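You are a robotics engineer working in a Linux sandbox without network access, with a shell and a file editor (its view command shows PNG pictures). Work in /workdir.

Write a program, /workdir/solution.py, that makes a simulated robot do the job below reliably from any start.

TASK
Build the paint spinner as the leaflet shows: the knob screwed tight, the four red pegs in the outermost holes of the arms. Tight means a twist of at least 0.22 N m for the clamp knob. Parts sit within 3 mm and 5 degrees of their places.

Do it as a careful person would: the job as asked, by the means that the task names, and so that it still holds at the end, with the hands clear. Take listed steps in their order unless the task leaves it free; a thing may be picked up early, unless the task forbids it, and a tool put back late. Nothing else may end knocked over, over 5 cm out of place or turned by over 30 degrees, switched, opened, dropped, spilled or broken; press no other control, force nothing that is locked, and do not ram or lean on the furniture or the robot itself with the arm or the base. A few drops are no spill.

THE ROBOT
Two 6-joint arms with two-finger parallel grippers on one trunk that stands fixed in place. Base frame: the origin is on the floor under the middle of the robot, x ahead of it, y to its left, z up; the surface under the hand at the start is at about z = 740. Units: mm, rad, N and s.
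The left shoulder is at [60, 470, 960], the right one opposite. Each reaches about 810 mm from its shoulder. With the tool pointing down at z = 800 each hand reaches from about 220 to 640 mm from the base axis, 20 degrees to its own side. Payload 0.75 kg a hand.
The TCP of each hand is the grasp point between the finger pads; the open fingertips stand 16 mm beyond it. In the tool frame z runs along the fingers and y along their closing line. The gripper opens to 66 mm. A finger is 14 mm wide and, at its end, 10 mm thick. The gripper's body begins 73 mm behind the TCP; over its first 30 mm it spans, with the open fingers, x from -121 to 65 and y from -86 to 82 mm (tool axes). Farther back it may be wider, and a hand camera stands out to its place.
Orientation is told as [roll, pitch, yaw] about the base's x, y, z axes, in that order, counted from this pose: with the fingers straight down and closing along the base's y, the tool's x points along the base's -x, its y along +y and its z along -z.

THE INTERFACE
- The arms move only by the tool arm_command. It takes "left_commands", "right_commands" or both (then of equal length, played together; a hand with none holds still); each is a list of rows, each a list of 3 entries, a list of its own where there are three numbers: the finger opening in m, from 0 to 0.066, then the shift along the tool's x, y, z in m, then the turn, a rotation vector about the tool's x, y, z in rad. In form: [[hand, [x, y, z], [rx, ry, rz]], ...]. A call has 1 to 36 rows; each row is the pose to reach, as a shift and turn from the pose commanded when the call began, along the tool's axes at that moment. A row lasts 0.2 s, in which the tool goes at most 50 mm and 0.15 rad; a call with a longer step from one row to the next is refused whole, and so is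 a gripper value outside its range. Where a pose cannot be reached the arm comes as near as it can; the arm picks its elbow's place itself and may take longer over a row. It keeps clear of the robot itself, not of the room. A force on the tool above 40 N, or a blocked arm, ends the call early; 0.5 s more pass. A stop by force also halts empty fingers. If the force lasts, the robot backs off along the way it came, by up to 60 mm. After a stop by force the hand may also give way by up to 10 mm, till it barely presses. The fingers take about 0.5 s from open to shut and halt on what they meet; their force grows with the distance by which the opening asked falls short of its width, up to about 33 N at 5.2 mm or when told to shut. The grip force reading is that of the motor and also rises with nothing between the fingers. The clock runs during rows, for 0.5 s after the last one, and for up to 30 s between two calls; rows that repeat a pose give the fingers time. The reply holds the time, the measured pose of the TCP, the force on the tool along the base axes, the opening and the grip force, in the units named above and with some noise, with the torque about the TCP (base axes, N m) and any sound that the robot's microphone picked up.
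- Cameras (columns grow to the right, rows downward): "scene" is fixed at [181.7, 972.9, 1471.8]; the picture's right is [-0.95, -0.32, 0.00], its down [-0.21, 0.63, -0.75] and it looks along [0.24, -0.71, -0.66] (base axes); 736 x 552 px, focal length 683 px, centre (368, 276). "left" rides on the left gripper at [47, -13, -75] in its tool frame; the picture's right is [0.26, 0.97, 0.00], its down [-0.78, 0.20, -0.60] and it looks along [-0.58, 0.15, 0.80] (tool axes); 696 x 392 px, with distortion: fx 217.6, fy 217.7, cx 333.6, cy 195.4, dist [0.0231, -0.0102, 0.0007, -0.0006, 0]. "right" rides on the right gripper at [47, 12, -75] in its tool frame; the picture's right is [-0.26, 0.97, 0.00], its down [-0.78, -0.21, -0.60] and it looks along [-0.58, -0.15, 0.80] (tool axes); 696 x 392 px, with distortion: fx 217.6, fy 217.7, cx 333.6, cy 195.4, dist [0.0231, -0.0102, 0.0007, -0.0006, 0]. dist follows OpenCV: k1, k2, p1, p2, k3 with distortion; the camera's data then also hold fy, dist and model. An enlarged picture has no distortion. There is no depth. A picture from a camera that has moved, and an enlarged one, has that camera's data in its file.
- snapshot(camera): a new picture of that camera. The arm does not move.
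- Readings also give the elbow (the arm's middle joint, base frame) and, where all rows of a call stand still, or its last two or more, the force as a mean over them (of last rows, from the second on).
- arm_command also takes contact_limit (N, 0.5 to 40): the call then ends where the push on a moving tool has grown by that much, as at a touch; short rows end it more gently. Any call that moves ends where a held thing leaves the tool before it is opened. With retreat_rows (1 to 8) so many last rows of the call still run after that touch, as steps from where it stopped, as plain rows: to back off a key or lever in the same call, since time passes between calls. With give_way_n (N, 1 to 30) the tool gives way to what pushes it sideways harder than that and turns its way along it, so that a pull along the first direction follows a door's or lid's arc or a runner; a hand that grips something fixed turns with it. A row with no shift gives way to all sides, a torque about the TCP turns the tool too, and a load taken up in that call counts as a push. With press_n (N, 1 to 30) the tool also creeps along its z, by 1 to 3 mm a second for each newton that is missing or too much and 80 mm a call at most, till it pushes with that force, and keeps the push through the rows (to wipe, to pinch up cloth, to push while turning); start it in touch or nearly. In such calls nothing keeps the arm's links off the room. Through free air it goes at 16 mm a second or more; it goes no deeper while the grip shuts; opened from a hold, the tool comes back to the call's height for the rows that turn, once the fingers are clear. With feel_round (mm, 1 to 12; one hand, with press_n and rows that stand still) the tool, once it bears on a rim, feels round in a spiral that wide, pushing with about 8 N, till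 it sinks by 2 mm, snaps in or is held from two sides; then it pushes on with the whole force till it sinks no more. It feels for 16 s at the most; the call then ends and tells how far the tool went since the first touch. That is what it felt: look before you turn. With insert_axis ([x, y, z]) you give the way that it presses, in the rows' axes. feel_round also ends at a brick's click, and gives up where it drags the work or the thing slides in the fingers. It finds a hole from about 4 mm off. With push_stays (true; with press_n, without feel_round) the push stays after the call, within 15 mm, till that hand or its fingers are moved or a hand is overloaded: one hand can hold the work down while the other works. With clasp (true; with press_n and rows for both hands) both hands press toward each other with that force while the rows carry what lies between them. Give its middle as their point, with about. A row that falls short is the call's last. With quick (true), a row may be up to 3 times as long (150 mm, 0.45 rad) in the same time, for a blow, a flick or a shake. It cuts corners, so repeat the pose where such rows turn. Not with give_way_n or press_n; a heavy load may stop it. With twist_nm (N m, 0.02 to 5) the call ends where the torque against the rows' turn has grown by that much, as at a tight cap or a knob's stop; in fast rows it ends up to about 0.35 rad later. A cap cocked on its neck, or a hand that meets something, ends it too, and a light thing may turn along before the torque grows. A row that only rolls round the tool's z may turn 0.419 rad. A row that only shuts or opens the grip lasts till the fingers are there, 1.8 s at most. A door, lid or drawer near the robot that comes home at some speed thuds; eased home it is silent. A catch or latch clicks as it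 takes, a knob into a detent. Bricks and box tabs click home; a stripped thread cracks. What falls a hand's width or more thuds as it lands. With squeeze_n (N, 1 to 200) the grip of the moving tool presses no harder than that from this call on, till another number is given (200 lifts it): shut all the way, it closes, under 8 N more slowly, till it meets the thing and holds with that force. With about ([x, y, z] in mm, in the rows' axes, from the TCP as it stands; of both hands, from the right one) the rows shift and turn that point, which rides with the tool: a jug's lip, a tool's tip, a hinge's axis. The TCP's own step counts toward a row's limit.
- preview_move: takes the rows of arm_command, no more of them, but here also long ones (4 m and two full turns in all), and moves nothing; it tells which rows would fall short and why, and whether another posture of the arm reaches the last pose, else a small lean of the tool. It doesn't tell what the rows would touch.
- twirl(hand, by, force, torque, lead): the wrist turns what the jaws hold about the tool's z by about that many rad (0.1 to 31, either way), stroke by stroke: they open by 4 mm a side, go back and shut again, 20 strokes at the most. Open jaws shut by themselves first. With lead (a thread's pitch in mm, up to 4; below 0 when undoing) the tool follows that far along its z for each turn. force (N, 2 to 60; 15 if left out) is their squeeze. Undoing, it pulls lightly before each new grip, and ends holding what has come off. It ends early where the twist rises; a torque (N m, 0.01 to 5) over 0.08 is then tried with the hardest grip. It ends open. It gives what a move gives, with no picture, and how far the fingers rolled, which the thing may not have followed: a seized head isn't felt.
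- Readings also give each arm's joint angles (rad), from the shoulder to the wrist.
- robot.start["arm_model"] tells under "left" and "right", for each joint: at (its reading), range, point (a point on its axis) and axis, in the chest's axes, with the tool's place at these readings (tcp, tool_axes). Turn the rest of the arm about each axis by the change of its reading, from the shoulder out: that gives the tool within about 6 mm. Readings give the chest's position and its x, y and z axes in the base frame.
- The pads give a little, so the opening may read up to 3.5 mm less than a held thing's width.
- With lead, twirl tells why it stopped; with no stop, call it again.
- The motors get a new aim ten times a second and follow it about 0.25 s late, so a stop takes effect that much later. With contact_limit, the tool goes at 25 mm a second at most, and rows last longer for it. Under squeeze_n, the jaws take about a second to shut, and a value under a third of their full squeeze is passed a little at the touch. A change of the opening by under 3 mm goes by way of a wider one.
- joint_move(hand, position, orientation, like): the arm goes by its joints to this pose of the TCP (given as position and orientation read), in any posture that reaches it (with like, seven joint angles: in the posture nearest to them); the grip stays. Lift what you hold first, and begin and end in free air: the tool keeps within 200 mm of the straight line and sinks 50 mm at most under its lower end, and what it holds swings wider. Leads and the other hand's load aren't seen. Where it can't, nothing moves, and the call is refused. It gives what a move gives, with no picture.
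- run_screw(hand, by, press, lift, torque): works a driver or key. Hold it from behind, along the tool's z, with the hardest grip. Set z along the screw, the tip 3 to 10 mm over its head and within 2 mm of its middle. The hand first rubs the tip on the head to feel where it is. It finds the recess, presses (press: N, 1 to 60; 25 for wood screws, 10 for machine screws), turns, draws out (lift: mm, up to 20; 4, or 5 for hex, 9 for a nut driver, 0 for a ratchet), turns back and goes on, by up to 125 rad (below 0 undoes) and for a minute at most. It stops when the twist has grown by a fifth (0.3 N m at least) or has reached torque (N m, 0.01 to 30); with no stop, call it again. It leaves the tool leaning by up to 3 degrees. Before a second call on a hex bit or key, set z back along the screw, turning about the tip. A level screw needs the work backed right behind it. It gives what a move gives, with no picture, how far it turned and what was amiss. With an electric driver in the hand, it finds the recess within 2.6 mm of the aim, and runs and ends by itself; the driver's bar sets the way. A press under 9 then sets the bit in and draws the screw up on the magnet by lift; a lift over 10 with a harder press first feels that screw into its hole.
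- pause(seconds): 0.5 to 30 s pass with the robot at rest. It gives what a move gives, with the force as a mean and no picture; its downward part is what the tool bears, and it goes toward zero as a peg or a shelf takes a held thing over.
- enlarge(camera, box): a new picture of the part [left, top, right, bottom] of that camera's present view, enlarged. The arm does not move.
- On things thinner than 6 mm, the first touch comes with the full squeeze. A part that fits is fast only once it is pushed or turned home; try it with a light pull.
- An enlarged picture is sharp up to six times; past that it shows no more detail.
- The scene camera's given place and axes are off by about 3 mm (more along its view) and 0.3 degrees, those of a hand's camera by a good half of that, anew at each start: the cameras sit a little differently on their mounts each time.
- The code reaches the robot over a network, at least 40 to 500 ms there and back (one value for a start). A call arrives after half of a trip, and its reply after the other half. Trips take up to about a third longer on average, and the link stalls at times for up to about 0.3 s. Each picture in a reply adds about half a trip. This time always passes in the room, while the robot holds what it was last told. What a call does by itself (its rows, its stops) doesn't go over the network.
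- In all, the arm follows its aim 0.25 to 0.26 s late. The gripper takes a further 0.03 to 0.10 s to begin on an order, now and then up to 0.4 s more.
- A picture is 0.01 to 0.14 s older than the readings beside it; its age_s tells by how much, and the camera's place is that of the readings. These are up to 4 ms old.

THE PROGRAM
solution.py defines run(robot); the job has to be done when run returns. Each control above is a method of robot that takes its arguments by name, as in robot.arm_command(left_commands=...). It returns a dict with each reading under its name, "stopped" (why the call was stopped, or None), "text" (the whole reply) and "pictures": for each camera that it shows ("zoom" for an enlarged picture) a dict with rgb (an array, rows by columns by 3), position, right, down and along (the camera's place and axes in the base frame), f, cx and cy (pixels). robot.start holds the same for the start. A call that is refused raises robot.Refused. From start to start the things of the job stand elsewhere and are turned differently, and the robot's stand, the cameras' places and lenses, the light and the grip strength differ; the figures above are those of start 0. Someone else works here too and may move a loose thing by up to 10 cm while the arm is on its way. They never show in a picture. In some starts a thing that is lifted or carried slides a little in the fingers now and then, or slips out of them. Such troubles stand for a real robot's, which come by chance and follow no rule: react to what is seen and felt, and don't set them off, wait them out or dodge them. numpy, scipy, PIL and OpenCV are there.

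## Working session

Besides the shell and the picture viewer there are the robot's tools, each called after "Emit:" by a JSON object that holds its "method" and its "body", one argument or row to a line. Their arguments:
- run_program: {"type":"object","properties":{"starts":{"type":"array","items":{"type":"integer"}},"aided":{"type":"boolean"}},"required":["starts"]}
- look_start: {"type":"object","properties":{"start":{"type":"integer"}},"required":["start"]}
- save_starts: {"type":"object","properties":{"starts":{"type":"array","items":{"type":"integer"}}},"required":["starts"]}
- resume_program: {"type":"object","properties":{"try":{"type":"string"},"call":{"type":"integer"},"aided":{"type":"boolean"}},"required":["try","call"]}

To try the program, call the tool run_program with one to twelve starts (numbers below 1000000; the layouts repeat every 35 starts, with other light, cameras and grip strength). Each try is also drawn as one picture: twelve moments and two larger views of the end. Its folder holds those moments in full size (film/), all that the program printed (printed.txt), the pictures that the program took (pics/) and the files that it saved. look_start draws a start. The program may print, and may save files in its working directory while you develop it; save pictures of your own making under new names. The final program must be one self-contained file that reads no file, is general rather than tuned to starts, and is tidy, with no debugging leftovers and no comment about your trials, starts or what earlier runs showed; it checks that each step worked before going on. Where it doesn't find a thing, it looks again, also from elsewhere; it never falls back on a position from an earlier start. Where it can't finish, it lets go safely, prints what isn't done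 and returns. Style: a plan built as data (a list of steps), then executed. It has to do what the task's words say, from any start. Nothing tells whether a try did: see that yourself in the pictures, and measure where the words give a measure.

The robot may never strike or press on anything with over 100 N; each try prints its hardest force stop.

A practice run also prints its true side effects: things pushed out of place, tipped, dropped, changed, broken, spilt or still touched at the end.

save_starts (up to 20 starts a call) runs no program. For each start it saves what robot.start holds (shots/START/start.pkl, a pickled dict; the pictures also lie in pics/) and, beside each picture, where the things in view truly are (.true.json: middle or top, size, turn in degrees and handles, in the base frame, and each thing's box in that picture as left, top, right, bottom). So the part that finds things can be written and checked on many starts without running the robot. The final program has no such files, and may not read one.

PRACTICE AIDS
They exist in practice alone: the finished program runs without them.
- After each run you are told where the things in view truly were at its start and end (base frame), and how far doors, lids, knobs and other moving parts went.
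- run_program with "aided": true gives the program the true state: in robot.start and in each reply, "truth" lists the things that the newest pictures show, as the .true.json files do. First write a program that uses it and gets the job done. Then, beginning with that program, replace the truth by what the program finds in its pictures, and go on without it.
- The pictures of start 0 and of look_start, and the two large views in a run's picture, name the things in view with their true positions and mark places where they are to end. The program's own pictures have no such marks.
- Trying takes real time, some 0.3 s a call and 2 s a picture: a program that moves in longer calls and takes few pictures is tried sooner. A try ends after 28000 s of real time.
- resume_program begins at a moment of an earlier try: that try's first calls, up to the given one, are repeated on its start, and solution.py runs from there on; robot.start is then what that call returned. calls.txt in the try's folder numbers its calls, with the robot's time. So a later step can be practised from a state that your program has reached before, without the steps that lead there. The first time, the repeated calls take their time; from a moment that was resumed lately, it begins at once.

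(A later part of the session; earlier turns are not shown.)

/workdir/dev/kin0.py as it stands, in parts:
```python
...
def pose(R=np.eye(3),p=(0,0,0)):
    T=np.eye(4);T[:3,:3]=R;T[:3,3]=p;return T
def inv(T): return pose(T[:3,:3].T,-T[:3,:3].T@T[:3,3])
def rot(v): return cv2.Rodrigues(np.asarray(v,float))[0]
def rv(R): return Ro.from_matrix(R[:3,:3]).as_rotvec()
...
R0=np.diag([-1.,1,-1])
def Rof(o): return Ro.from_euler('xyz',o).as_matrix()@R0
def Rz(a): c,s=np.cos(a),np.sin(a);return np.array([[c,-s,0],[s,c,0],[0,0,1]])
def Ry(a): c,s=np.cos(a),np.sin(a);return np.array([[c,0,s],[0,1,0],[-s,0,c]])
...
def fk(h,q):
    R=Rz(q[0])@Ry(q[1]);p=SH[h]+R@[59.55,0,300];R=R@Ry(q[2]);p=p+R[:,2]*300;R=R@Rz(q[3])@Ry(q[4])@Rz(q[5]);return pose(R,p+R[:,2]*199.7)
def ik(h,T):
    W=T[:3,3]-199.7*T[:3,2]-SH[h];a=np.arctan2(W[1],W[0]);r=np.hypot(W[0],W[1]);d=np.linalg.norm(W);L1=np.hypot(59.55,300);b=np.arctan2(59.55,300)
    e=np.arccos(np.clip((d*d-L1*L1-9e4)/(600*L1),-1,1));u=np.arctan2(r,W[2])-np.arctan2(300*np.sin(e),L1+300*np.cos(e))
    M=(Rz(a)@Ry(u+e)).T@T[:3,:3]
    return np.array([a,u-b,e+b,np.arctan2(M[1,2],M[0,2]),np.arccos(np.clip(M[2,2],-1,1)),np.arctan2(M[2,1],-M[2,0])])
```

View /workdir/tmp/a.png

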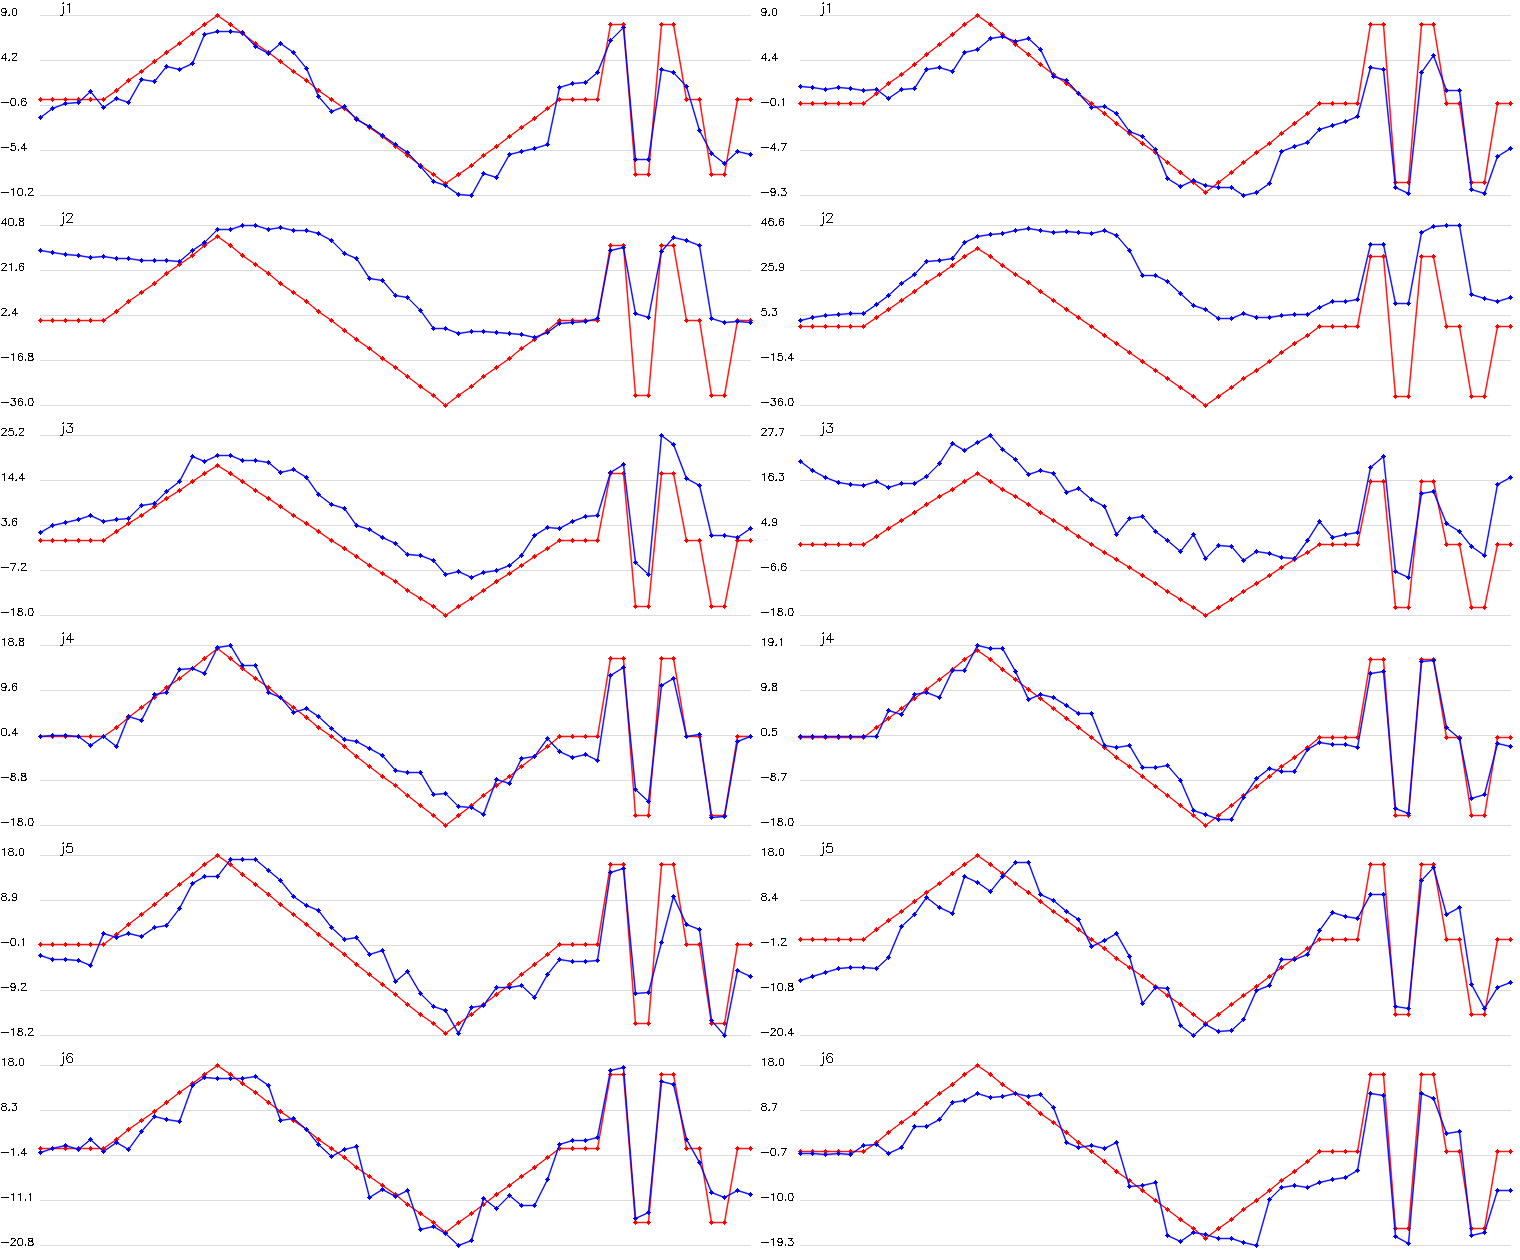

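```bash
cd /workdir
cat dev/kin0.py > dev/arm0.py; cat >> dev/arm0.py <<'E'
BAND=np.array([1.8,15,4.5,1.5,3,3])*1e-3
class Arm:
    def __init__(s,robot,h,off):
        s.robot,s.h,s.off=robot,h,np.array(off,float);s.op=66;s.read(robot.start);s.cmd=s.q.copy();s.bias=np.zeros(6);s.e=np.zeros(6)
    def read(s,r):
        s.r=r;s.q=ik(s.h,pose(Rof(r[s.h+'_orientation']),r[s.h+'_position']));s.T=fk(s.h,s.q+s.off);s.w=r[s.h+'_opening'];s.F=np.array(r[s.h+'_contact_force'])
    def move(s,T,op=None,step=35,hold=1,learn=True,**kw):
        if op is not None: s.op=op
        D=inv(s.T)@T;n=int(max(1,np.ceil(np.linalg.norm(D[:3,3])/step),np.ceil(np.linalg.norm(rv(D))/(step*.003))))
        C=fk(s.h,s.cmd);rows=[];qp=s.q;e=s.e.copy();q0=s.q.copy()
        for k in range(1,n+1):
            q=ik(s.h,s.T@pose(rot(rv(D)*k/n),D[:3,3]*k/n))-s.off
            e=np.clip(e+(q-qp)*BAND/.002,-BAND,BAND);last=q-qp;qp=q;c=q+s.bias+e;X=inv(C)@fk(s.h,c);rows.append([s.op/1000,list(X[:3,3]/1000),list(rv(X))])
        r=s.robot.arm_command(**{s.h+'_commands':rows+[rows[-1]]*hold},**kw);s.cmd=c;s.read(r)
        if r['stopped']: print('STOP',r['stopped'])
        if learn:
            moved=(abs(s.q-q0)>.003)&(np.sign(last)==np.sign(s.q-q0))
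            s.bias+=np.where(moved,.6*(c-s.q-e-s.bias),0);x=c-s.q-s.bias;s.e=np.clip(x,-BAND,BAND);s.bias+=.6*(x-s.e)
        else: s.e=e
        return r
    def go(s,T,op=None,tol=.7,n=6,**kw):
        E=[]
        for k in range(n):
            r=s.move(T,op,**kw);e=s.T[:3,3]-T[:3,3];E.append(e)
            if np.linalg.norm(e)<tol:break
        print('go',T[:3,3],[round(float(np.linalg.norm(e)),1) for e in E],'e',e,'F',s.F)
        return r
    def grip(s,op,**kw):
        s.op=op;r=s.robot.arm_command(**{s.h+'_commands':[[op/1000,[0,0,0],[0,0,0]]]*3},**kw);s.read(r);print('grip',s.w,r[s.h+'_grasp_force'],r['stopped']);return r
    def raw(s,rows,**kw):
        r=s.robot.arm_command(**{s.h+'_commands':rows},**kw);s.read(r);print('raw',s.T[:3,3],s.F,[l for l in r['text'].split('\n') if not l.startswith(('left','right','chest','time'))]);return r
    def resync(s):
        s.cmd=s.q+s.bias;s.e=np.zeros(6)
def down(p,yaw=0,lean=0): return pose(Rz(yaw)@Ry(-lean)@R0,p)
OFF={0:{'left':[-.08,-.09,.21,0,-.87,2.28],'right':[-1.27,-.68,.76,4.26,-1.12,-1.91]},4:{'left':[2.07,-.19,-.17,-5.88,.89,-.38],'right':[.15,.58,-.23,-.43,-.89,3.9]},6:{'left':[-.42,-.04,-.31,1.12,.73,-.46],'right':[-.26,-.05,-.08,.23,.45,2.37]}}
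def tr(robot,*names):
    r=robot.snapshot(camera='scene');o=[t for t in r['truth'] if any(n in t['name'] for n in names)]
    print('   TRUTH',[(t['name'],t['centre'],t['yaw'],t['tilt']) for t in o]);return o
E
cat dev/arm0.py > solution.py; cat >> solution.py <<'E'
def run(robot):
    L=Arm(robot,'left',np.radians(OFF[0]['left']));R=Arm(robot,'right',np.radians(OFF[0]['right']))
    R.go(down([300,-400,980],0.3))
    L.go(down([351,153,850],-.8));L.go(down([351,153,783],-.8),step=15)
    L.grip(0);tr(robot,'foot')
    for z in(5,10,20,30):
        L.move(down([351,153,783+z],-.8),learn=False);print(L.T[:3,3],L.F,L.w,L.r['text'].split('\n')[0]);tr(robot,'foot')
    print(robot.pause(seconds=1)['text'][:300])
    L.move(down([351,233,813],-.8),learn=False,step=15);print(L.T[:3,3],L.F,L.w);tr(robot,'foot')
    L.move(down([351,233,780],-.8),learn=False,step=10);print(L.T[:3,3],L.F,L.w);tr(robot,'foot')
    L.grip(66);L.go(down([351,233,900],-.8));tr(robot,'foot')
    L.go(down([455-123.5,456,880],-1.57),op=30);robot.snapshot(camera='left');L.go(down([455-123.5,456,815],-1.57),step=15);robot.snapshot(camera='left')
    L.grip(0);tr(robot,'bowl')
    for z in(10,30,80):
        L.move(down([455-123.5,456,815+z],-1.57),learn=False,step=15);print(L.T[:3,3],L.F,L.w,L.r['left_moment']);tr(robot,'bowl')
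    robot.snapshot(camera='left');print(robot.pause(seconds=5)['text'][:300]);tr(robot,'bowl')
E
```

```text
(no output)
```

Emit:
{"method": "run_program", "body": {
  "starts": [0],
  "aided": true
}}

```text
start 0: the program ran to its end; ended at 68 s after 63 calls; force stops 1, the hardest at 46 N; side effects: sp bowl is still touched; picture: runs/007_start0/film.png
truly, at the start (base frame, mm): spinner foot middle [351.0, 153.0, 777.0], turned 6.0 degrees; splash bowl middle [455.0, 456.0, 788.0], turned 16.0 degrees; ball bearing middle [421.0, -148.0, 751.0], turned -161.0 degrees; spinner hub middle [310.0, -215.0, 772.0], turned 97.0 degrees; blue spinner arm middle [468.0, 30.0, 752.0], turned 175.0 degrees; orange spinner arm middle [495.0, -312.0, 752.0], turned -3.0 degrees; carrier peg middle [485.0, 169.0, 766.0], turned 154.0 degrees; carrier peg middle [590.0, -44.0, 766.0], turned -94.0 degrees; carrier peg middle [314.0, -14.0, 766.0], turned 11.0 degrees; carrier peg middle [610.0, 87.0, 766.0], turned -25.0 degrees; clamp knob middle [605.0, -177.0, 755.0], turned 69.0 degrees; spinner board middle [441.0, 133.0, 743.0], turned -91.0 degrees; peg holder middle [541.0, -159.0, 753.0], turned -91.0 degrees; spinner leaflet middle [747.0, 127.0, 873.0], turned -89.0 degrees
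truly, at the end (base frame, mm): spinner foot middle [337.0, 239.0, 777.0], turned 6.0 degrees; splash bowl middle [458.0, 460.0, 865.0], turned 18.0 degrees; ball bearing middle [421.0, -148.0, 751.0], turned -161.0 degrees; spinner hub middle [310.0, -215.0, 772.0], turned 97.0 degrees; blue spinner arm middle [468.0, 30.0, 752.0], turned 175.0 degrees; orange spinner arm middle [495.0, -312.0, 752.0], turned -3.0 degrees; carrier peg middle [485.0, 169.0, 766.0], turned 154.0 degrees; carrier peg middle [590.0, -44.0, 766.0], turned -94.0 degrees; carrier peg middle [314.0, -14.0, 766.0], turned 11.0 degrees; carrier peg middle [610.0, 87.0, 766.0], turned -25.0 degrees; clamp knob middle [605.0, -177.0, 755.0], turned 69.0 degrees; teal t-shirt middle [300.0, -695.0, 762.0]; spinner board middle [441.0, 133.0, 743.0], turned -91.0 degrees; peg holder middle [541.0, -159.0, 753.0], turned -91.0 degrees
1, 0.9, 0.9, 0.9, 1.1] e [-0.2 -1.  -0.4] F [ 0.6  0.  -1. ]
go [351. 153. 783.] [3.0, 2.1, 1.8, 1.2, 2.3, 2.2] e [-1.8 -1.   0.7] F [-5.   2.9  5.2]
grip 39.6 33.5 None
   TRUTH [('spinner foot', [351.0, 153.0, 777.0], 6.0, 0)]
[350.9 153.7 783.9] [  2.8  -2.  -11.9] 39.6 time_s: 25.2
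   TRUTH [('spinner foot', [351.0, 153.0, 777.0], 6.0, 0)]
[349.9 154.7 783.9] [  3.9  -4.8 -18. ] 39.6 time_s: 26.6
   TRUTH [('spinner foot', [350.0, 154.0, 777.0], 7.0, 0)]
[346.3 158.3 784.1] [  5.1  -4.  -24.1] 39.6 time_s: 27.9
   TRUTH [('spinner foot', [346.0, 158.0, 777.0], 7.0, 0)]
[342.5 162.2 784.4] [  3.2  -3.2 -27.6] 39.6 time_s: 29.1
   TRUTH [('spinner foot', [342.0, 162.0, 777.0], 7.0, 0)]
time_s: 31.0
left_position: [341.6, 164.0, 785.0]
left_orientation: [0.007, 0.077, -0.748]
left_contact_force: [3.6, -2.7, -27.0]
left_mean force: [3.09, -3.28, -26.87]
left_moment: [-0.09, -0.1, 0.01]
left_opening: 39.6
left_grasp_force: 32.8
left_joint angles: [0.827, 0.55, 0.0, 1.751, 0.0, 0.918,
[338.3 238.7 784.7] [  8.4 -10.9 -26.3] 39.6
   TRUTH [('spinner foot', [337.0, 238.0, 777.0], 6.0, 0)]
STOP stopped in row 4 (left hand): the force on the tool passed its limit at 46 N (the readings are from after the stop); the commanded pose is now the measured one
[338.5 238.7 783.9] [-2.7  0.4  5.8] 39.6
   TRUTH [('spinner foot', [337.0, 239.0, 777.0], 6.0, 0)]
grip 65.6 0.0 None
go [351. 233. 900.] [8.8, 5.1, 2.3, 1.0, 0.8, 1.5] e [-0.3  0.2 -1.5] F [-1.1  0.   0.8]
   TRUTH [('spinner foot', [337.0, 239.0, 777.0], 6.0, 0)]
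go [331.5 456.  880. ] [9.1, 2.6, 3.4, 0.4] e [0.  0.4 0.1] F [-1.9  0.  -2.9]
go [331.5 456.  815. ] [4.2, 2.8, 2.3, 1.3, 0.4] e [-0.2 -0.4 -0.1] F [-0.4 -0.5 -3.2]
grip 3.5 33.0 None
   TRUTH [('splash bowl', [453.0, 458.0, 788.0], 17.0, 0)]
[331.  455.8 822.8] [ 0.7  0.3 -6.6] 3.5 [0.03, 0.17, -0.02]
   TRUTH [('splash bowl', [452.0, 460.0, 795.0], 18.0, 0)]
[332.1 455.9 842.3] [ 0.2 -0.4 -7.3] 3.5 [-0.01, 0.14, -0.04]
   TRUTH [('splash bowl', [453.0, 460.0, 814.0], 18.0, 1)]
[335.  456.2 891.2] [-0.4  0.5 -6.8] 3.5 [0.03, 0.19, -0.02]
   TRUTH [('splash bowl', [456.0, 460.0, 863.0], 18.0, 1)]
time_s: 67.6
left_position: [334.6, 456.7, 893.6]
left_orientation: [-0.016, -0.002, -1.527]
left_contact_force: [1.1, 0.6, -6.3]
left_mean force: [0.94, -0.49, -6.21]
left_moment: [0.02, 0.15, 0.02]
left_opening: 3.5
left_grasp_force: 32.4
left_joint angles: [0.047, -0.091, 0.0, 2.269, 0.002, 0.981
   TRUTH [('splash bowl', [457.0, 460.0, 865.0], 18.0, 1)]
```

```bash
cd /workdir; d=$(ls -d runs/* | tail -1); echo $d; cut -c1-220 $d/printed.txt
```

```text
runs/007_start0
go [ 300. -400.  980.] [3.3, 2.0, 1.5, 1.8, 1.2, 0.7] e [-0.4  0.1  0.6] F [-2.  -0.6  0.4]
go [351. 153. 850.] [2.7, 2.1, 0.9, 0.9, 0.9, 1.1] e [-0.2 -1.  -0.4] F [ 0.6  0.  -1. ]
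go [351. 153. 783.] [3.0, 2.1, 1.8, 1.2, 2.3, 2.2] e [-1.8 -1.   0.7] F [-5.   2.9  5.2]
grip 39.6 33.5 None
   TRUTH [('spinner foot', [351.0, 153.0, 777.0], 6.0, 0)]
[350.9 153.7 783.9] [  2.8  -2.  -11.9] 39.6 time_s: 25.2
   TRUTH [('spinner foot', [351.0, 153.0, 777.0], 6.0, 0)]
[349.9 154.7 783.9] [  3.9  -4.8 -18. ] 39.6 time_s: 26.6
   TRUTH [('spinner foot', [350.0, 154.0, 777.0], 7.0, 0)]
[346.3 158.3 784.1] [  5.1  -4.  -24.1] 39.6 time_s: 27.9
   TRUTH [('spinner foot', [346.0, 158.0, 777.0], 7.0, 0)]
[342.5 162.2 784.4] [  3.2  -3.2 -27.6] 39.6 time_s: 29.1
   TRUTH [('spinner foot', [342.0, 162.0, 777.0], 7.0, 0)]
time_s: 31.0
left_position: [341.6, 164.0, 785.0]
left_orientation: [0.007, 0.077, -0.748]
left_contact_force: [3.6, -2.7, -27.0]
left_mean force: [3.09, -3.28, -26.87]
left_moment: [-0.09, -0.1, 0.01]
left_opening: 39.6
left_grasp_force: 32.8
left_joint angles: [0.827, 0.55, 0.0, 1.751, 0.0, 0.918,
[338.3 238.7 784.7] [  8.4 -10.9 -26.3] 39.6
   TRUTH [('spinner foot', [337.0, 238.0, 777.0], 6.0, 0)]
STOP stopped in row 4 (left hand): the force on the tool passed its limit at 46 N (the readings are from after the stop); the commanded pose is now the measured one
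[338.5 238.7 783.9] [-2.7  0.4  5.8] 39.6
   TRUTH [('spinner foot', [337.0, 239.0, 777.0], 6.0, 0)]
grip 65.6 0.0 None
go [351. 233. 900.] [8.8, 5.1, 2.3, 1.0, 0.8, 1.5] e [-0.3  0.2 -1.5] F [-1.1  0.   0.8]
   TRUTH [('spinner foot', [337.0, 239.0, 777.0], 6.0, 0)]
go [331.5 456.  880. ] [9.1, 2.6, 3.4, 0.4] e [0.  0.4 0.1] F [-1.9  0.  -2.9]
go [331.5 456.  815. ] [4.2, 2.8, 2.3, 1.3, 0.4] e [-0.2 -0.4 -0.1] F [-0.4 -0.5 -3.2]
grip 3.5 33.0 None
   TRUTH [('splash bowl', [453.0, 458.0, 788.0], 17.0, 0)]
[331.  455.8 822.8] [ 0.7  0.3 -6.6] 3.5 [0.03, 0.17, -0.02]
   TRUTH [('splash bowl', [452.0, 460.0, 795.0], 18.0, 0)]
[332.1 455.9 842.3] [ 0.2 -0.4 -7.3] 3.5 [-0.01, 0.14, -0.04]
   TRUTH [('splash bowl', [453.0, 460.0, 814.0], 18.0, 1)]
[335.  456.2 891.2] [-0.4  0.5 -6.8] 3.5 [0.03, 0.19, -0.02]
   TRUTH [('splash bowl', [456.0, 460.0, 863.0], 18.0, 1)]
time_s: 67.6
left_position: [334.6, 456.7, 893.6]
left_orientation: [-0.016, -0.002, -1.527]
left_contact_force: [1.1, 0.6, -6.3]
left_mean force: [0.94, -0.49, -6.21]
left_moment: [0.02, 0.15, 0.02]
left_opening: 3.5
left_grasp_force: 32.4
left_joint angles: [0.047, -0.091, 0.0, 2.269, 0.002, 0.981
   TRUTH [('splash bowl', [457.0, 460.0, 865.0], 18.0, 1)]
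```

```bash
cd /workdir
cat >> dev/arm0.py <<'E'
def say(r): print('   SAY',[l for l in r['text'].split('\n') if not l.startswith(('left','right','chest','time'))])
def pick(A,xy,ztip,yaw,op,zup=900):
    A.go(down([*xy,zup],yaw),op=op,n=1);A.go(down([*xy,ztip+16+25],yaw),n=2);A.go(down([*xy,ztip+16],yaw),step=10,n=4);g=A.T[:3,3].copy();A.grip(0);A.go(down([*xy,zup],yaw),n=1);return g-[*xy,ztip+16]
def place(A,xy,ztip,yaw,op,depth,zup=900,over=4,name=''):
    A.go(down([*xy,zup],yaw),n=1);A.go(down([*xy,ztip+16+depth+15],yaw),n=2);A.robot.snapshot(camera=A.h);A.go(down([*xy,ztip+16+depth+3],yaw),n=5,step=5)
    for z in np.r_[np.arange(depth,0,-4),0,-over]:
        r=A.move(down([*xy,ztip+16+z],yaw),learn=False,step=3);print('  z',z,A.T[:3,3]-[*xy,ztip+16],A.F);say(r) if 'sound' in r['text'] or 'hear' in r['text'] else 0
    tr(A.robot,name);A.grip(op);A.go(down([*xy,zup],yaw),n=1);tr(A.robot,name);A.robot.snapshot(camera=A.h)
E
cat dev/arm0.py > solution.py; cat >> solution.py <<'E'
def run(robot):
    L=Arm(robot,'left',np.radians(OFF[4]['left']));R=Arm(robot,'right',np.radians(OFF[4]['right']))
    R.go(down([300,-400,980],0.3),n=1);F=np.array([413.,181]);H=np.array([305.,2])
    d=pick(L,[426-123.5,462],802,-1.57,30,905)
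    place(L,F+[-123.5,0]+d[:2]*[0,1],802+18,-1.57,30,17,905,name='bowl')
    d=pick(L,H,747.5,-1.1,50)
    place(L,F,747.5+35,-1.1,50,27,name='bearing')
    L.go(down([300,400,980],-0.3),n=1)
    d=pick(R,[312,-156],756,0.9,66);place(R,H,756,0.9,66,0,name='hub');R.go(down([300,-400,980],0.3),n=1)
    t=tr(robot,'hub')[0]
    d=pick(L,t['centre'][:2],756,-1.1,66)
    place(L,F,756+35,-1.1,66,27,name='hub')
    tr(robot,'hub','bear','foot','bowl')
E
```

```text
(no output)
```

Emit:
{"method": "run_program", "body": {
  "starts": [4],
  "aided": true
}}

```text
start 4: the program crashed; ended at 56 s after 39 calls; force stops 0; side effects: sp bearing is still touched; picture: runs/008_start4/film.png
truly, at the start (base frame, mm): spinner foot middle [413.0, 181.0, 777.0], turned -153.0 degrees; splash bowl middle [426.0, 462.0, 788.0], turned 74.0 degrees; ball bearing middle [305.0, 2.0, 751.0], turned -169.0 degrees; spinner hub middle [312.0, -156.0, 772.0], turned 149.0 degrees; blue spinner arm middle [368.0, -145.0, 752.0], turned -90.0 degrees; orange spinner arm middle [423.0, -145.0, 752.0], turned -90.0 degrees; carrier peg middle [485.0, 68.0, 766.0], turned 117.0 degrees; carrier peg middle [351.0, 57.0, 766.0], turned -164.0 degrees; carrier peg middle [478.0, -21.0, 766.0], turned -7.0 degrees; carrier peg middle [274.0, -279.0, 766.0], turned 58.0 degrees; clamp knob middle [335.0, -299.0, 755.0], turned -23.0 degrees; spinner board middle [398.0, 145.0, 743.0], turned -90.0 degrees; spinner leaflet middle [695.0, 145.0, 873.0], turned -90.0 degrees; peg holder middle [503.0, -145.0, 753.0], turned -90.0 degrees
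truly, at the end (base frame, mm): spinner foot middle [413.0, 181.0, 777.0], turned -153.0 degrees; splash bowl middle [403.0, 370.0, 788.0], turned 87.0 degrees; ball bearing middle [308.0, 3.0, 751.0], turned -168.0 degrees; spinner hub middle [312.0, -156.0, 772.0], turned 149.0 degrees; blue spinner arm middle [368.0, -145.0, 752.0], turned -90.0 degrees; orange spinner arm middle [423.0, -145.0, 752.0], turned -90.0 degrees; carrier peg middle [485.0, 68.0, 766.0], turned 117.0 degrees; carrier peg middle [351.0, 57.0, 766.0], turned -164.0 degrees; carrier peg middle [478.0, -21.0, 766.0], turned -7.0 degrees; carrier peg middle [274.0, -279.0, 766.0], turned 58.0 degrees; clamp knob middle [335.0, -299.0, 755.0], turned -23.0 degrees; spinner board middle [398.0, 145.0, 743.0], turned -90.0 degrees; peg holder middle [503.0, -145.0, 753.0], turned -90.0 degrees; teal t-shirt middle [250.0, -695.0, 762.0]; spinner leaflet middle [695.0, 145.0, 873.0], turned -90.0 degrees
5 462.  843. ] [2.5, 0.8] e [-0.4 -0.6 -0.3] F [ 5.1  0.1 -2.1]
go [302.5 462.  818. ] [1.5, 2.7, 0.7] e [-0.5  0.3 -0.3] F [ 0.5 -1.1 -3.9]
grip 3.9 24.9 None
go [302.5 462.  905. ] [6.3] e [-4.7  2.2 -3.6] F [ 0.5  0.2 -7.4]
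STOP stopped in row 9 (left hand): the held thing left the tool; the commanded pose is now the measured one
go [289.5 181.3 905. ] [60.4] e [ 7.9 59.8 -2.7] F [ 4.4 -4.  -1.1]
go [289.5 181.3 868. ] [15.5, 4.6] e [-3.7  2.2 -1.6] F [-4.1  5.  -0.4]
go [289.5 181.3 856. ] [1.4, 1.5, 1.2, 1.8, 1.3] e [1.1 0.1 0.6] F [ 1.8 -2.2 -0.7]
  z 17 [ 0.8  0.  18.4] [ 0.7 -0.8  2.6]
  z 13 [ 0.4 -0.1 13.5] [0.2 0.9 2.7]
  z 9 [ 0.7 -0.7  9.5] [ 0.3 -0.8  2.7]
  z 5 [ 1.2 -1.   5.3] [ 0.7 -0.8  3. ]
  z 1 [ 0.7 -0.2  0.1] [ 0.7 -0.5  2.9]
  z 0 [ 0.5  0.3 -1.9] [ 0.4 -1.5  2.2]
  z -4 [ 0.7 -0.2 -5.9] [ 0.7 -1.5  1.6]
   TRUTH [('splash bowl', [403.0, 370.0, 788.0], 87.0, 0)]
grip 29.9 0.1 None
go [289.5 181.3 905. ] [4.9] e [-0.9  0.9  4.7] F [-0.6 -0.3 -4.1]
   TRUTH [('splash bowl', [403.0, 370.0, 788.0], 87.0, 0)]
go [305.   2. 900.] [41.7] e [-34.8  16.  -16.5] F [-3.   8.2 -0.2]
go [305.    2.  788.5] [16.3, 7.0] e [-3.1  4.4 -4.5] F [-3.4  7.4  0.2]
go [305.    2.  763.5] [1.3, 0.8, 0.9, 0.7] e [-0.1  0.7  0. ] F [-3.7  7.2  0.8]
grip 29.9 24.9 None
Traceback (most recent call last):
  File "solution.py", line 73, in run
    d=pick(L,H,747.5,-1.1,50)
  File "solution.py", line 62, in pick
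    A.go(down([*xy,zup],yaw),op=op,n=1);A.go(down([*xy,ztip+16+25],yaw),n=2);A.go(down([*xy,ztip+16],yaw),step=10,n=4);g=A.T[:3,3].copy();A.grip(0);A.go(down([*xy,zup],yaw),n=1);return g-[*xy,ztip+16]
                                                                                                                                                    ~~~~^^^^^^^^^^^^^^^^^^^^^^^^^
  File "solution.py", line 45, in go
    r=s.move(T,op,**kw);e=s.T[:3,3]-T[:3,3];E.append(e)
  File "solution.py", line 35, in move
    r=s.robot.arm_command(**{s.h+'_commands':rows+[rows[-1]]*hold},**kw);s.cmd=c;s.read(r)
Refused: row 1 steps farther than a row can; nothing moved
```

```bash
cd /workdir; d=$(ls -d runs/* | tail -1); echo $d; grep -v '^go' $d/printed.txt | cut -c1-220 ; ls $d/pics | grep left.png
```

```text
runs/008_start4
grip 3.9 24.9 None
STOP stopped in row 9 (left hand): the held thing left the tool; the commanded pose is now the measured one
  z 17 [ 0.8  0.  18.4] [ 0.7 -0.8  2.6]
  z 13 [ 0.4 -0.1 13.5] [0.2 0.9 2.7]
  z 9 [ 0.7 -0.7  9.5] [ 0.3 -0.8  2.7]
  z 5 [ 1.2 -1.   5.3] [ 0.7 -0.8  3. ]
  z 1 [ 0.7 -0.2  0.1] [ 0.7 -0.5  2.9]
  z 0 [ 0.5  0.3 -1.9] [ 0.4 -1.5  2.2]
  z -4 [ 0.7 -0.2 -5.9] [ 0.7 -1.5  1.6]
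   TRUTH [('splash bowl', [403.0, 370.0, 788.0], 87.0, 0)]
grip 29.9 0.1 None
   TRUTH [('splash bowl', [403.0, 370.0, 788.0], 87.0, 0)]
grip 29.9 24.9 None
Traceback (most recent call last):
  File "solution.py", line 73, in run
    d=pick(L,H,747.5,-1.1,50)
  File "solution.py", line 62, in pick
    A.go(down([*xy,zup],yaw),op=op,n=1);A.go(down([*xy,ztip+16+25],yaw),n=2);A.go(down([*xy,ztip+16],yaw),step=10,n=4);g=A.T[:3,3].copy();A.grip(0);A.go(down([*xy,zup],yaw),n=1);return g-[*xy,ztip+16]
                                                                                                                                                    ~~~~^^^^^^^^^^^^^^^^^^^^^^^^^
  File "solution.py", line 45, in go
    r=s.move(T,op,**kw);e=s.T[:3,3]-T[:3,3];E.append(e)
  File "solution.py", line 35, in move
    r=s.robot.arm_command(**{s.h+'_commands':rows+[rows[-1]]*hold},**kw);s.cmd=c;s.read(r)
Refused: row 1 steps farther than a row can; nothing moved
000_left.png
016_left.png
036_left.png
```

```bash
cd /workdir; python3 - <<'E'
s=open('dev/arm0.py').read()
s=s.replace("if r['stopped']: print('STOP',r['stopped'])","if r['stopped']:\n            print('STOP',r['stopped']);s.cmd=s.q.copy();s.e=np.clip(-s.bias,-BAND,BAND);return r")
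s=s.replace("A.go(down([*xy,zup],yaw),n=1);A.go(down([*xy,ztip+16+depth+15]","A.go(down([*xy,zup],yaw),n=1,step=15);A.go(down([*xy,ztip+16+depth+15]")
s=s.replace("A.grip(0);A.go(down([*xy,zup],yaw),n=1)","A.grip(0);A.go(down([*xy,zup],yaw),n=1,step=15)")
open('dev/arm0.py','w').write(s)
b=open('solution.py').read().split('def run(')[1]
open('solution.py','w').write(s+'def run('+b)
E
```

```text
(no output)
```

Emit:
{"method": "run_program", "body": {
  "starts": [4],
  "aided": true
}}

```text
start 4: the program crashed; ended at 101 s after 61 calls; force stops 0; side effects: sp bowl is still touched; picture: runs/009_start4/film.png
truly, at the start (base frame, mm): spinner foot middle [413.0, 181.0, 777.0], turned -153.0 degrees; splash bowl middle [426.0, 462.0, 788.0], turned 74.0 degrees; ball bearing middle [305.0, 2.0, 751.0], turned -169.0 degrees; spinner hub middle [312.0, -156.0, 772.0], turned 149.0 degrees; blue spinner arm middle [368.0, -145.0, 752.0], turned -90.0 degrees; orange spinner arm middle [423.0, -145.0, 752.0], turned -90.0 degrees; carrier peg middle [485.0, 68.0, 766.0], turned 117.0 degrees; carrier peg middle [351.0, 57.0, 766.0], turned -164.0 degrees; carrier peg middle [478.0, -21.0, 766.0], turned -7.0 degrees; carrier peg middle [274.0, -279.0, 766.0], turned 58.0 degrees; clamp knob middle [335.0, -299.0, 755.0], turned -23.0 degrees; spinner board middle [398.0, 145.0, 743.0], turned -90.0 degrees; spinner leaflet middle [695.0, 145.0, 873.0], turned -90.0 degrees; peg holder middle [503.0, -145.0, 753.0], turned -90.0 degrees
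truly, at the end (base frame, mm): spinner foot middle [413.0, 181.0, 777.0], turned -153.0 degrees; splash bowl middle [413.0, 181.0, 810.0], turned 78.0 degrees; ball bearing middle [440.0, 145.0, 777.0], turned -132.0 degrees; spinner hub middle [312.0, -156.0, 772.0], turned 149.0 degrees; blue spinner arm middle [368.0, -145.0, 752.0], turned -90.0 degrees; orange spinner arm middle [423.0, -145.0, 752.0], turned -90.0 degrees; carrier peg middle [274.0, -279.0, 766.0], turned 58.0 degrees; clamp knob middle [335.0, -299.0, 755.0], turned -23.0 degrees; spinner board middle [398.0, 145.0, 743.0], turned -90.0 degrees; spinner leaflet middle [695.0, 145.0, 873.0], turned -90.0 degrees; peg holder middle [503.0, -145.0, 753.0], turned -90.0 degrees; teal t-shirt middle [250.0, -695.0, 762.0]
2.7]
  z 13 [ 0.6 -0.1 15.7] [-0.3 -0.9  2.3]
  z 9 [ 1.2 -1.4 14.8] [-2.2  1.6  6.8]
  z 5 [ 1.2 -2.7 13.6] [-5.3  0.2 11.8]
  z 1 [ 0.3 -3.2 10.1] [-5.3  0.7 13.2]
  z 0 [ 0.3 -3.5  9.2] [-5.7  2.2 11.9]
  z -4 [ 0.5 -4.5  5.2] [-6.4  0.7 12.6]
   TRUTH [('splash bowl', [417.0, 187.0, 827.0], 79.0, 7)]
grip 30.5 0.3 None
go [289.5 181.9 905. ] [1.5] e [-0.3  1.2  0.8] F [-0.7  0.1 -4.1]
   TRUTH [('splash bowl', [413.0, 181.0, 810.0], 78.0, 0)]
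go [305.   2. 900.] [1.9] e [1.3 1.3 0.4] F [-4.8  9.2 -0.7]
go [305.    2.  788.5] [3.5, 2.0] e [ 0.7  0.2 -1.8] F [ 2.7 -7.1 -1. ]
go [305.    2.  763.5] [0.8, 0.8, 1.1, 0.9] e [-0.7  0.5  0.4] F [-1.9  5.1 -0.9]
grip 30.1 25.0 None
go [305.   2. 900.] [10.1] e [ -1.2   0.6 -10. ] F [ 0.   0.6 -3.7]
go [413. 181. 900.] [2.6] e [-1.5 -0.9  2. ] F [ 6.6 -5.  -1.4]
go [413.  181.  840.5] [6.4, 1.2] e [ 1.  -0.2  0.6] F [-0.2 -1.1  2.7]
go [413.  181.  828.5] [1.1, 1.3, 1.7, 1.4, 0.6] e [-0.5 -0.1 -0.3] F [-0.5 -0.4 -2.4]
  z 27 [ 1.2 -0.1 28.4] [-0.4 -0.2  1.5]
  z 23 [ 1.7 -0.3 27.1] [ 1.3 -1.5 12.3]
  z 19 [ 2.3 -0.7 26.6] [ 0.5 -0.5 16.7]
  z 15 [ 3.5 -2.1 26.4] [ 0.2  2.3 17.3]
  z 11 [ 4.4 -2.7 25.8] [-0.6  1.8 22.3]
  z 7 [ 5.4 -3.5 25.6] [-0.5  1.8 20.2]
  z 3 [ 6.2 -5.  23.1] [ 0.3  0.7 19.5]
  z 0 [ 6.4 -6.4 16.9] [ 1.4 -1.8 15.5]
  z -4 [ 5.3 -7.3  7. ] [ 4.  -6.1  7.5]
   TRUTH [('ball bearing', [423.0, 171.0, 798.0], -157.0, 72)]
grip 50.2 0.2 None
Traceback (most recent call last):
  File "solution.py", line 75, in run
    place(L,F,747.5+35,-1.1,50,27,name='bearing')
    ~~~~~^^^^^^^^^^^^^^^^^^^^^^^^^^^^^^^^^^^^^^^^
  File "solution.py", line 68, in place
    tr(A.robot,name);A.grip(op);A.go(down([*xy,zup],yaw),n=1);tr(A.robot,name);A.robot.snapshot(camera=A.h)
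                                ~~~~^^^^^^^^^^^^^^^^^^^^^^^^^
  File "solution.py", line 46, in go
    r=s.move(T,op,**kw);e=s.T[:3,3]-T[:3,3];E.append(e)
  File "solution.py", line 35, in move
    r=s.robot.arm_command(**{s.h+'_commands':rows+[rows[-1]]*hold},**kw);s.cmd=c;s.read(r)
Refused: row 1 steps farther than a row can; nothing moved
```

```bash
cd /workdir; d=$(ls -d runs/* | tail -1); echo $d; grep -v '^go' $d/printed.txt | cut -c1-220 ; ls $d/pics | grep left.png
```

```text
runs/009_start4
grip 3.8 25.3 None
  z 17 [ 1.  -0.7 18.9] [-1.7  1.7 -2.7]
  z 13 [ 0.6 -0.1 15.7] [-0.3 -0.9  2.3]
  z 9 [ 1.2 -1.4 14.8] [-2.2  1.6  6.8]
  z 5 [ 1.2 -2.7 13.6] [-5.3  0.2 11.8]
  z 1 [ 0.3 -3.2 10.1] [-5.3  0.7 13.2]
  z 0 [ 0.3 -3.5  9.2] [-5.7  2.2 11.9]
  z -4 [ 0.5 -4.5  5.2] [-6.4  0.7 12.6]
   TRUTH [('splash bowl', [417.0, 187.0, 827.0], 79.0, 7)]
grip 30.5 0.3 None
   TRUTH [('splash bowl', [413.0, 181.0, 810.0], 78.0, 0)]
grip 30.1 25.0 None
  z 27 [ 1.2 -0.1 28.4] [-0.4 -0.2  1.5]
  z 23 [ 1.7 -0.3 27.1] [ 1.3 -1.5 12.3]
  z 19 [ 2.3 -0.7 26.6] [ 0.5 -0.5 16.7]
  z 15 [ 3.5 -2.1 26.4] [ 0.2  2.3 17.3]
  z 11 [ 4.4 -2.7 25.8] [-0.6  1.8 22.3]
  z 7 [ 5.4 -3.5 25.6] [-0.5  1.8 20.2]
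  z 3 [ 6.2 -5.  23.1] [ 0.3  0.7 19.5]
  z 0 [ 6.4 -6.4 16.9] [ 1.4 -1.8 15.5]
  z -4 [ 5.3 -7.3  7. ] [ 4.  -6.1  7.5]
   TRUTH [('ball bearing', [423.0, 171.0, 798.0], -157.0, 72)]
grip 50.2 0.2 None
Traceback (most recent call last):
  File "solution.py", line 75, in run
    place(L,F,747.5+35,-1.1,50,27,name='bearing')
    ~~~~~^^^^^^^^^^^^^^^^^^^^^^^^^^^^^^^^^^^^^^^^
  File "solution.py", line 68, in place
    tr(A.robot,name);A.grip(op);A.go(down([*xy,zup],yaw),n=1);tr(A.robot,name);A.robot.snapshot(camera=A.h)
                                ~~~~^^^^^^^^^^^^^^^^^^^^^^^^^
  File "solution.py", line 46, in go
    r=s.move(T,op,**kw);e=s.T[:3,3]-T[:3,3];E.append(e)
  File "solution.py", line 35, in move
    r=s.robot.arm_command(**{s.h+'_commands':rows+[rows[-1]]*hold},**kw);s.cmd=c;s.read(r)
Refused: row 1 steps farther than a row can; nothing moved
000_left.png
018_left.png
038_left.png
054_left.png
```

```bash
cd /workdir; python3 - <<'E'
import cv2,numpy as np,glob
d='runs/009_start4/'
ims=[cv2.imread(d+f'pics/{n}_left.png') for n in('018','038','054')]
f=sorted(glob.glob(d+'film/*'));print(f);ims.append(cv2.resize(cv2.imread(f[9]),(696,392)))
cv2.imwrite('tmp/a.png',np.vstack([np.hstack(ims[:2]),np.hstack(ims[2:])]))
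E
```

```text
['runs/009_start4/film/00_0s.png', 'runs/009_start4/film/01_13s.png', 'runs/009_start4/film/02_19s.png', 'runs/009_start4/film/03_31s.png', 'runs/009_start4/film/04_42s.png', 'runs/009_start4/film/05_46s.png', 'runs/009_start4/film/06_56s.png', 'runs/009_start4/film/07_61s.png', 'runs/009_start4/film/08_76s.png', 'runs/009_start4/film/09_88s.png', 'runs/009_start4/film/10_96s.png', 'runs/009_start4/film/11_101s.png']
```

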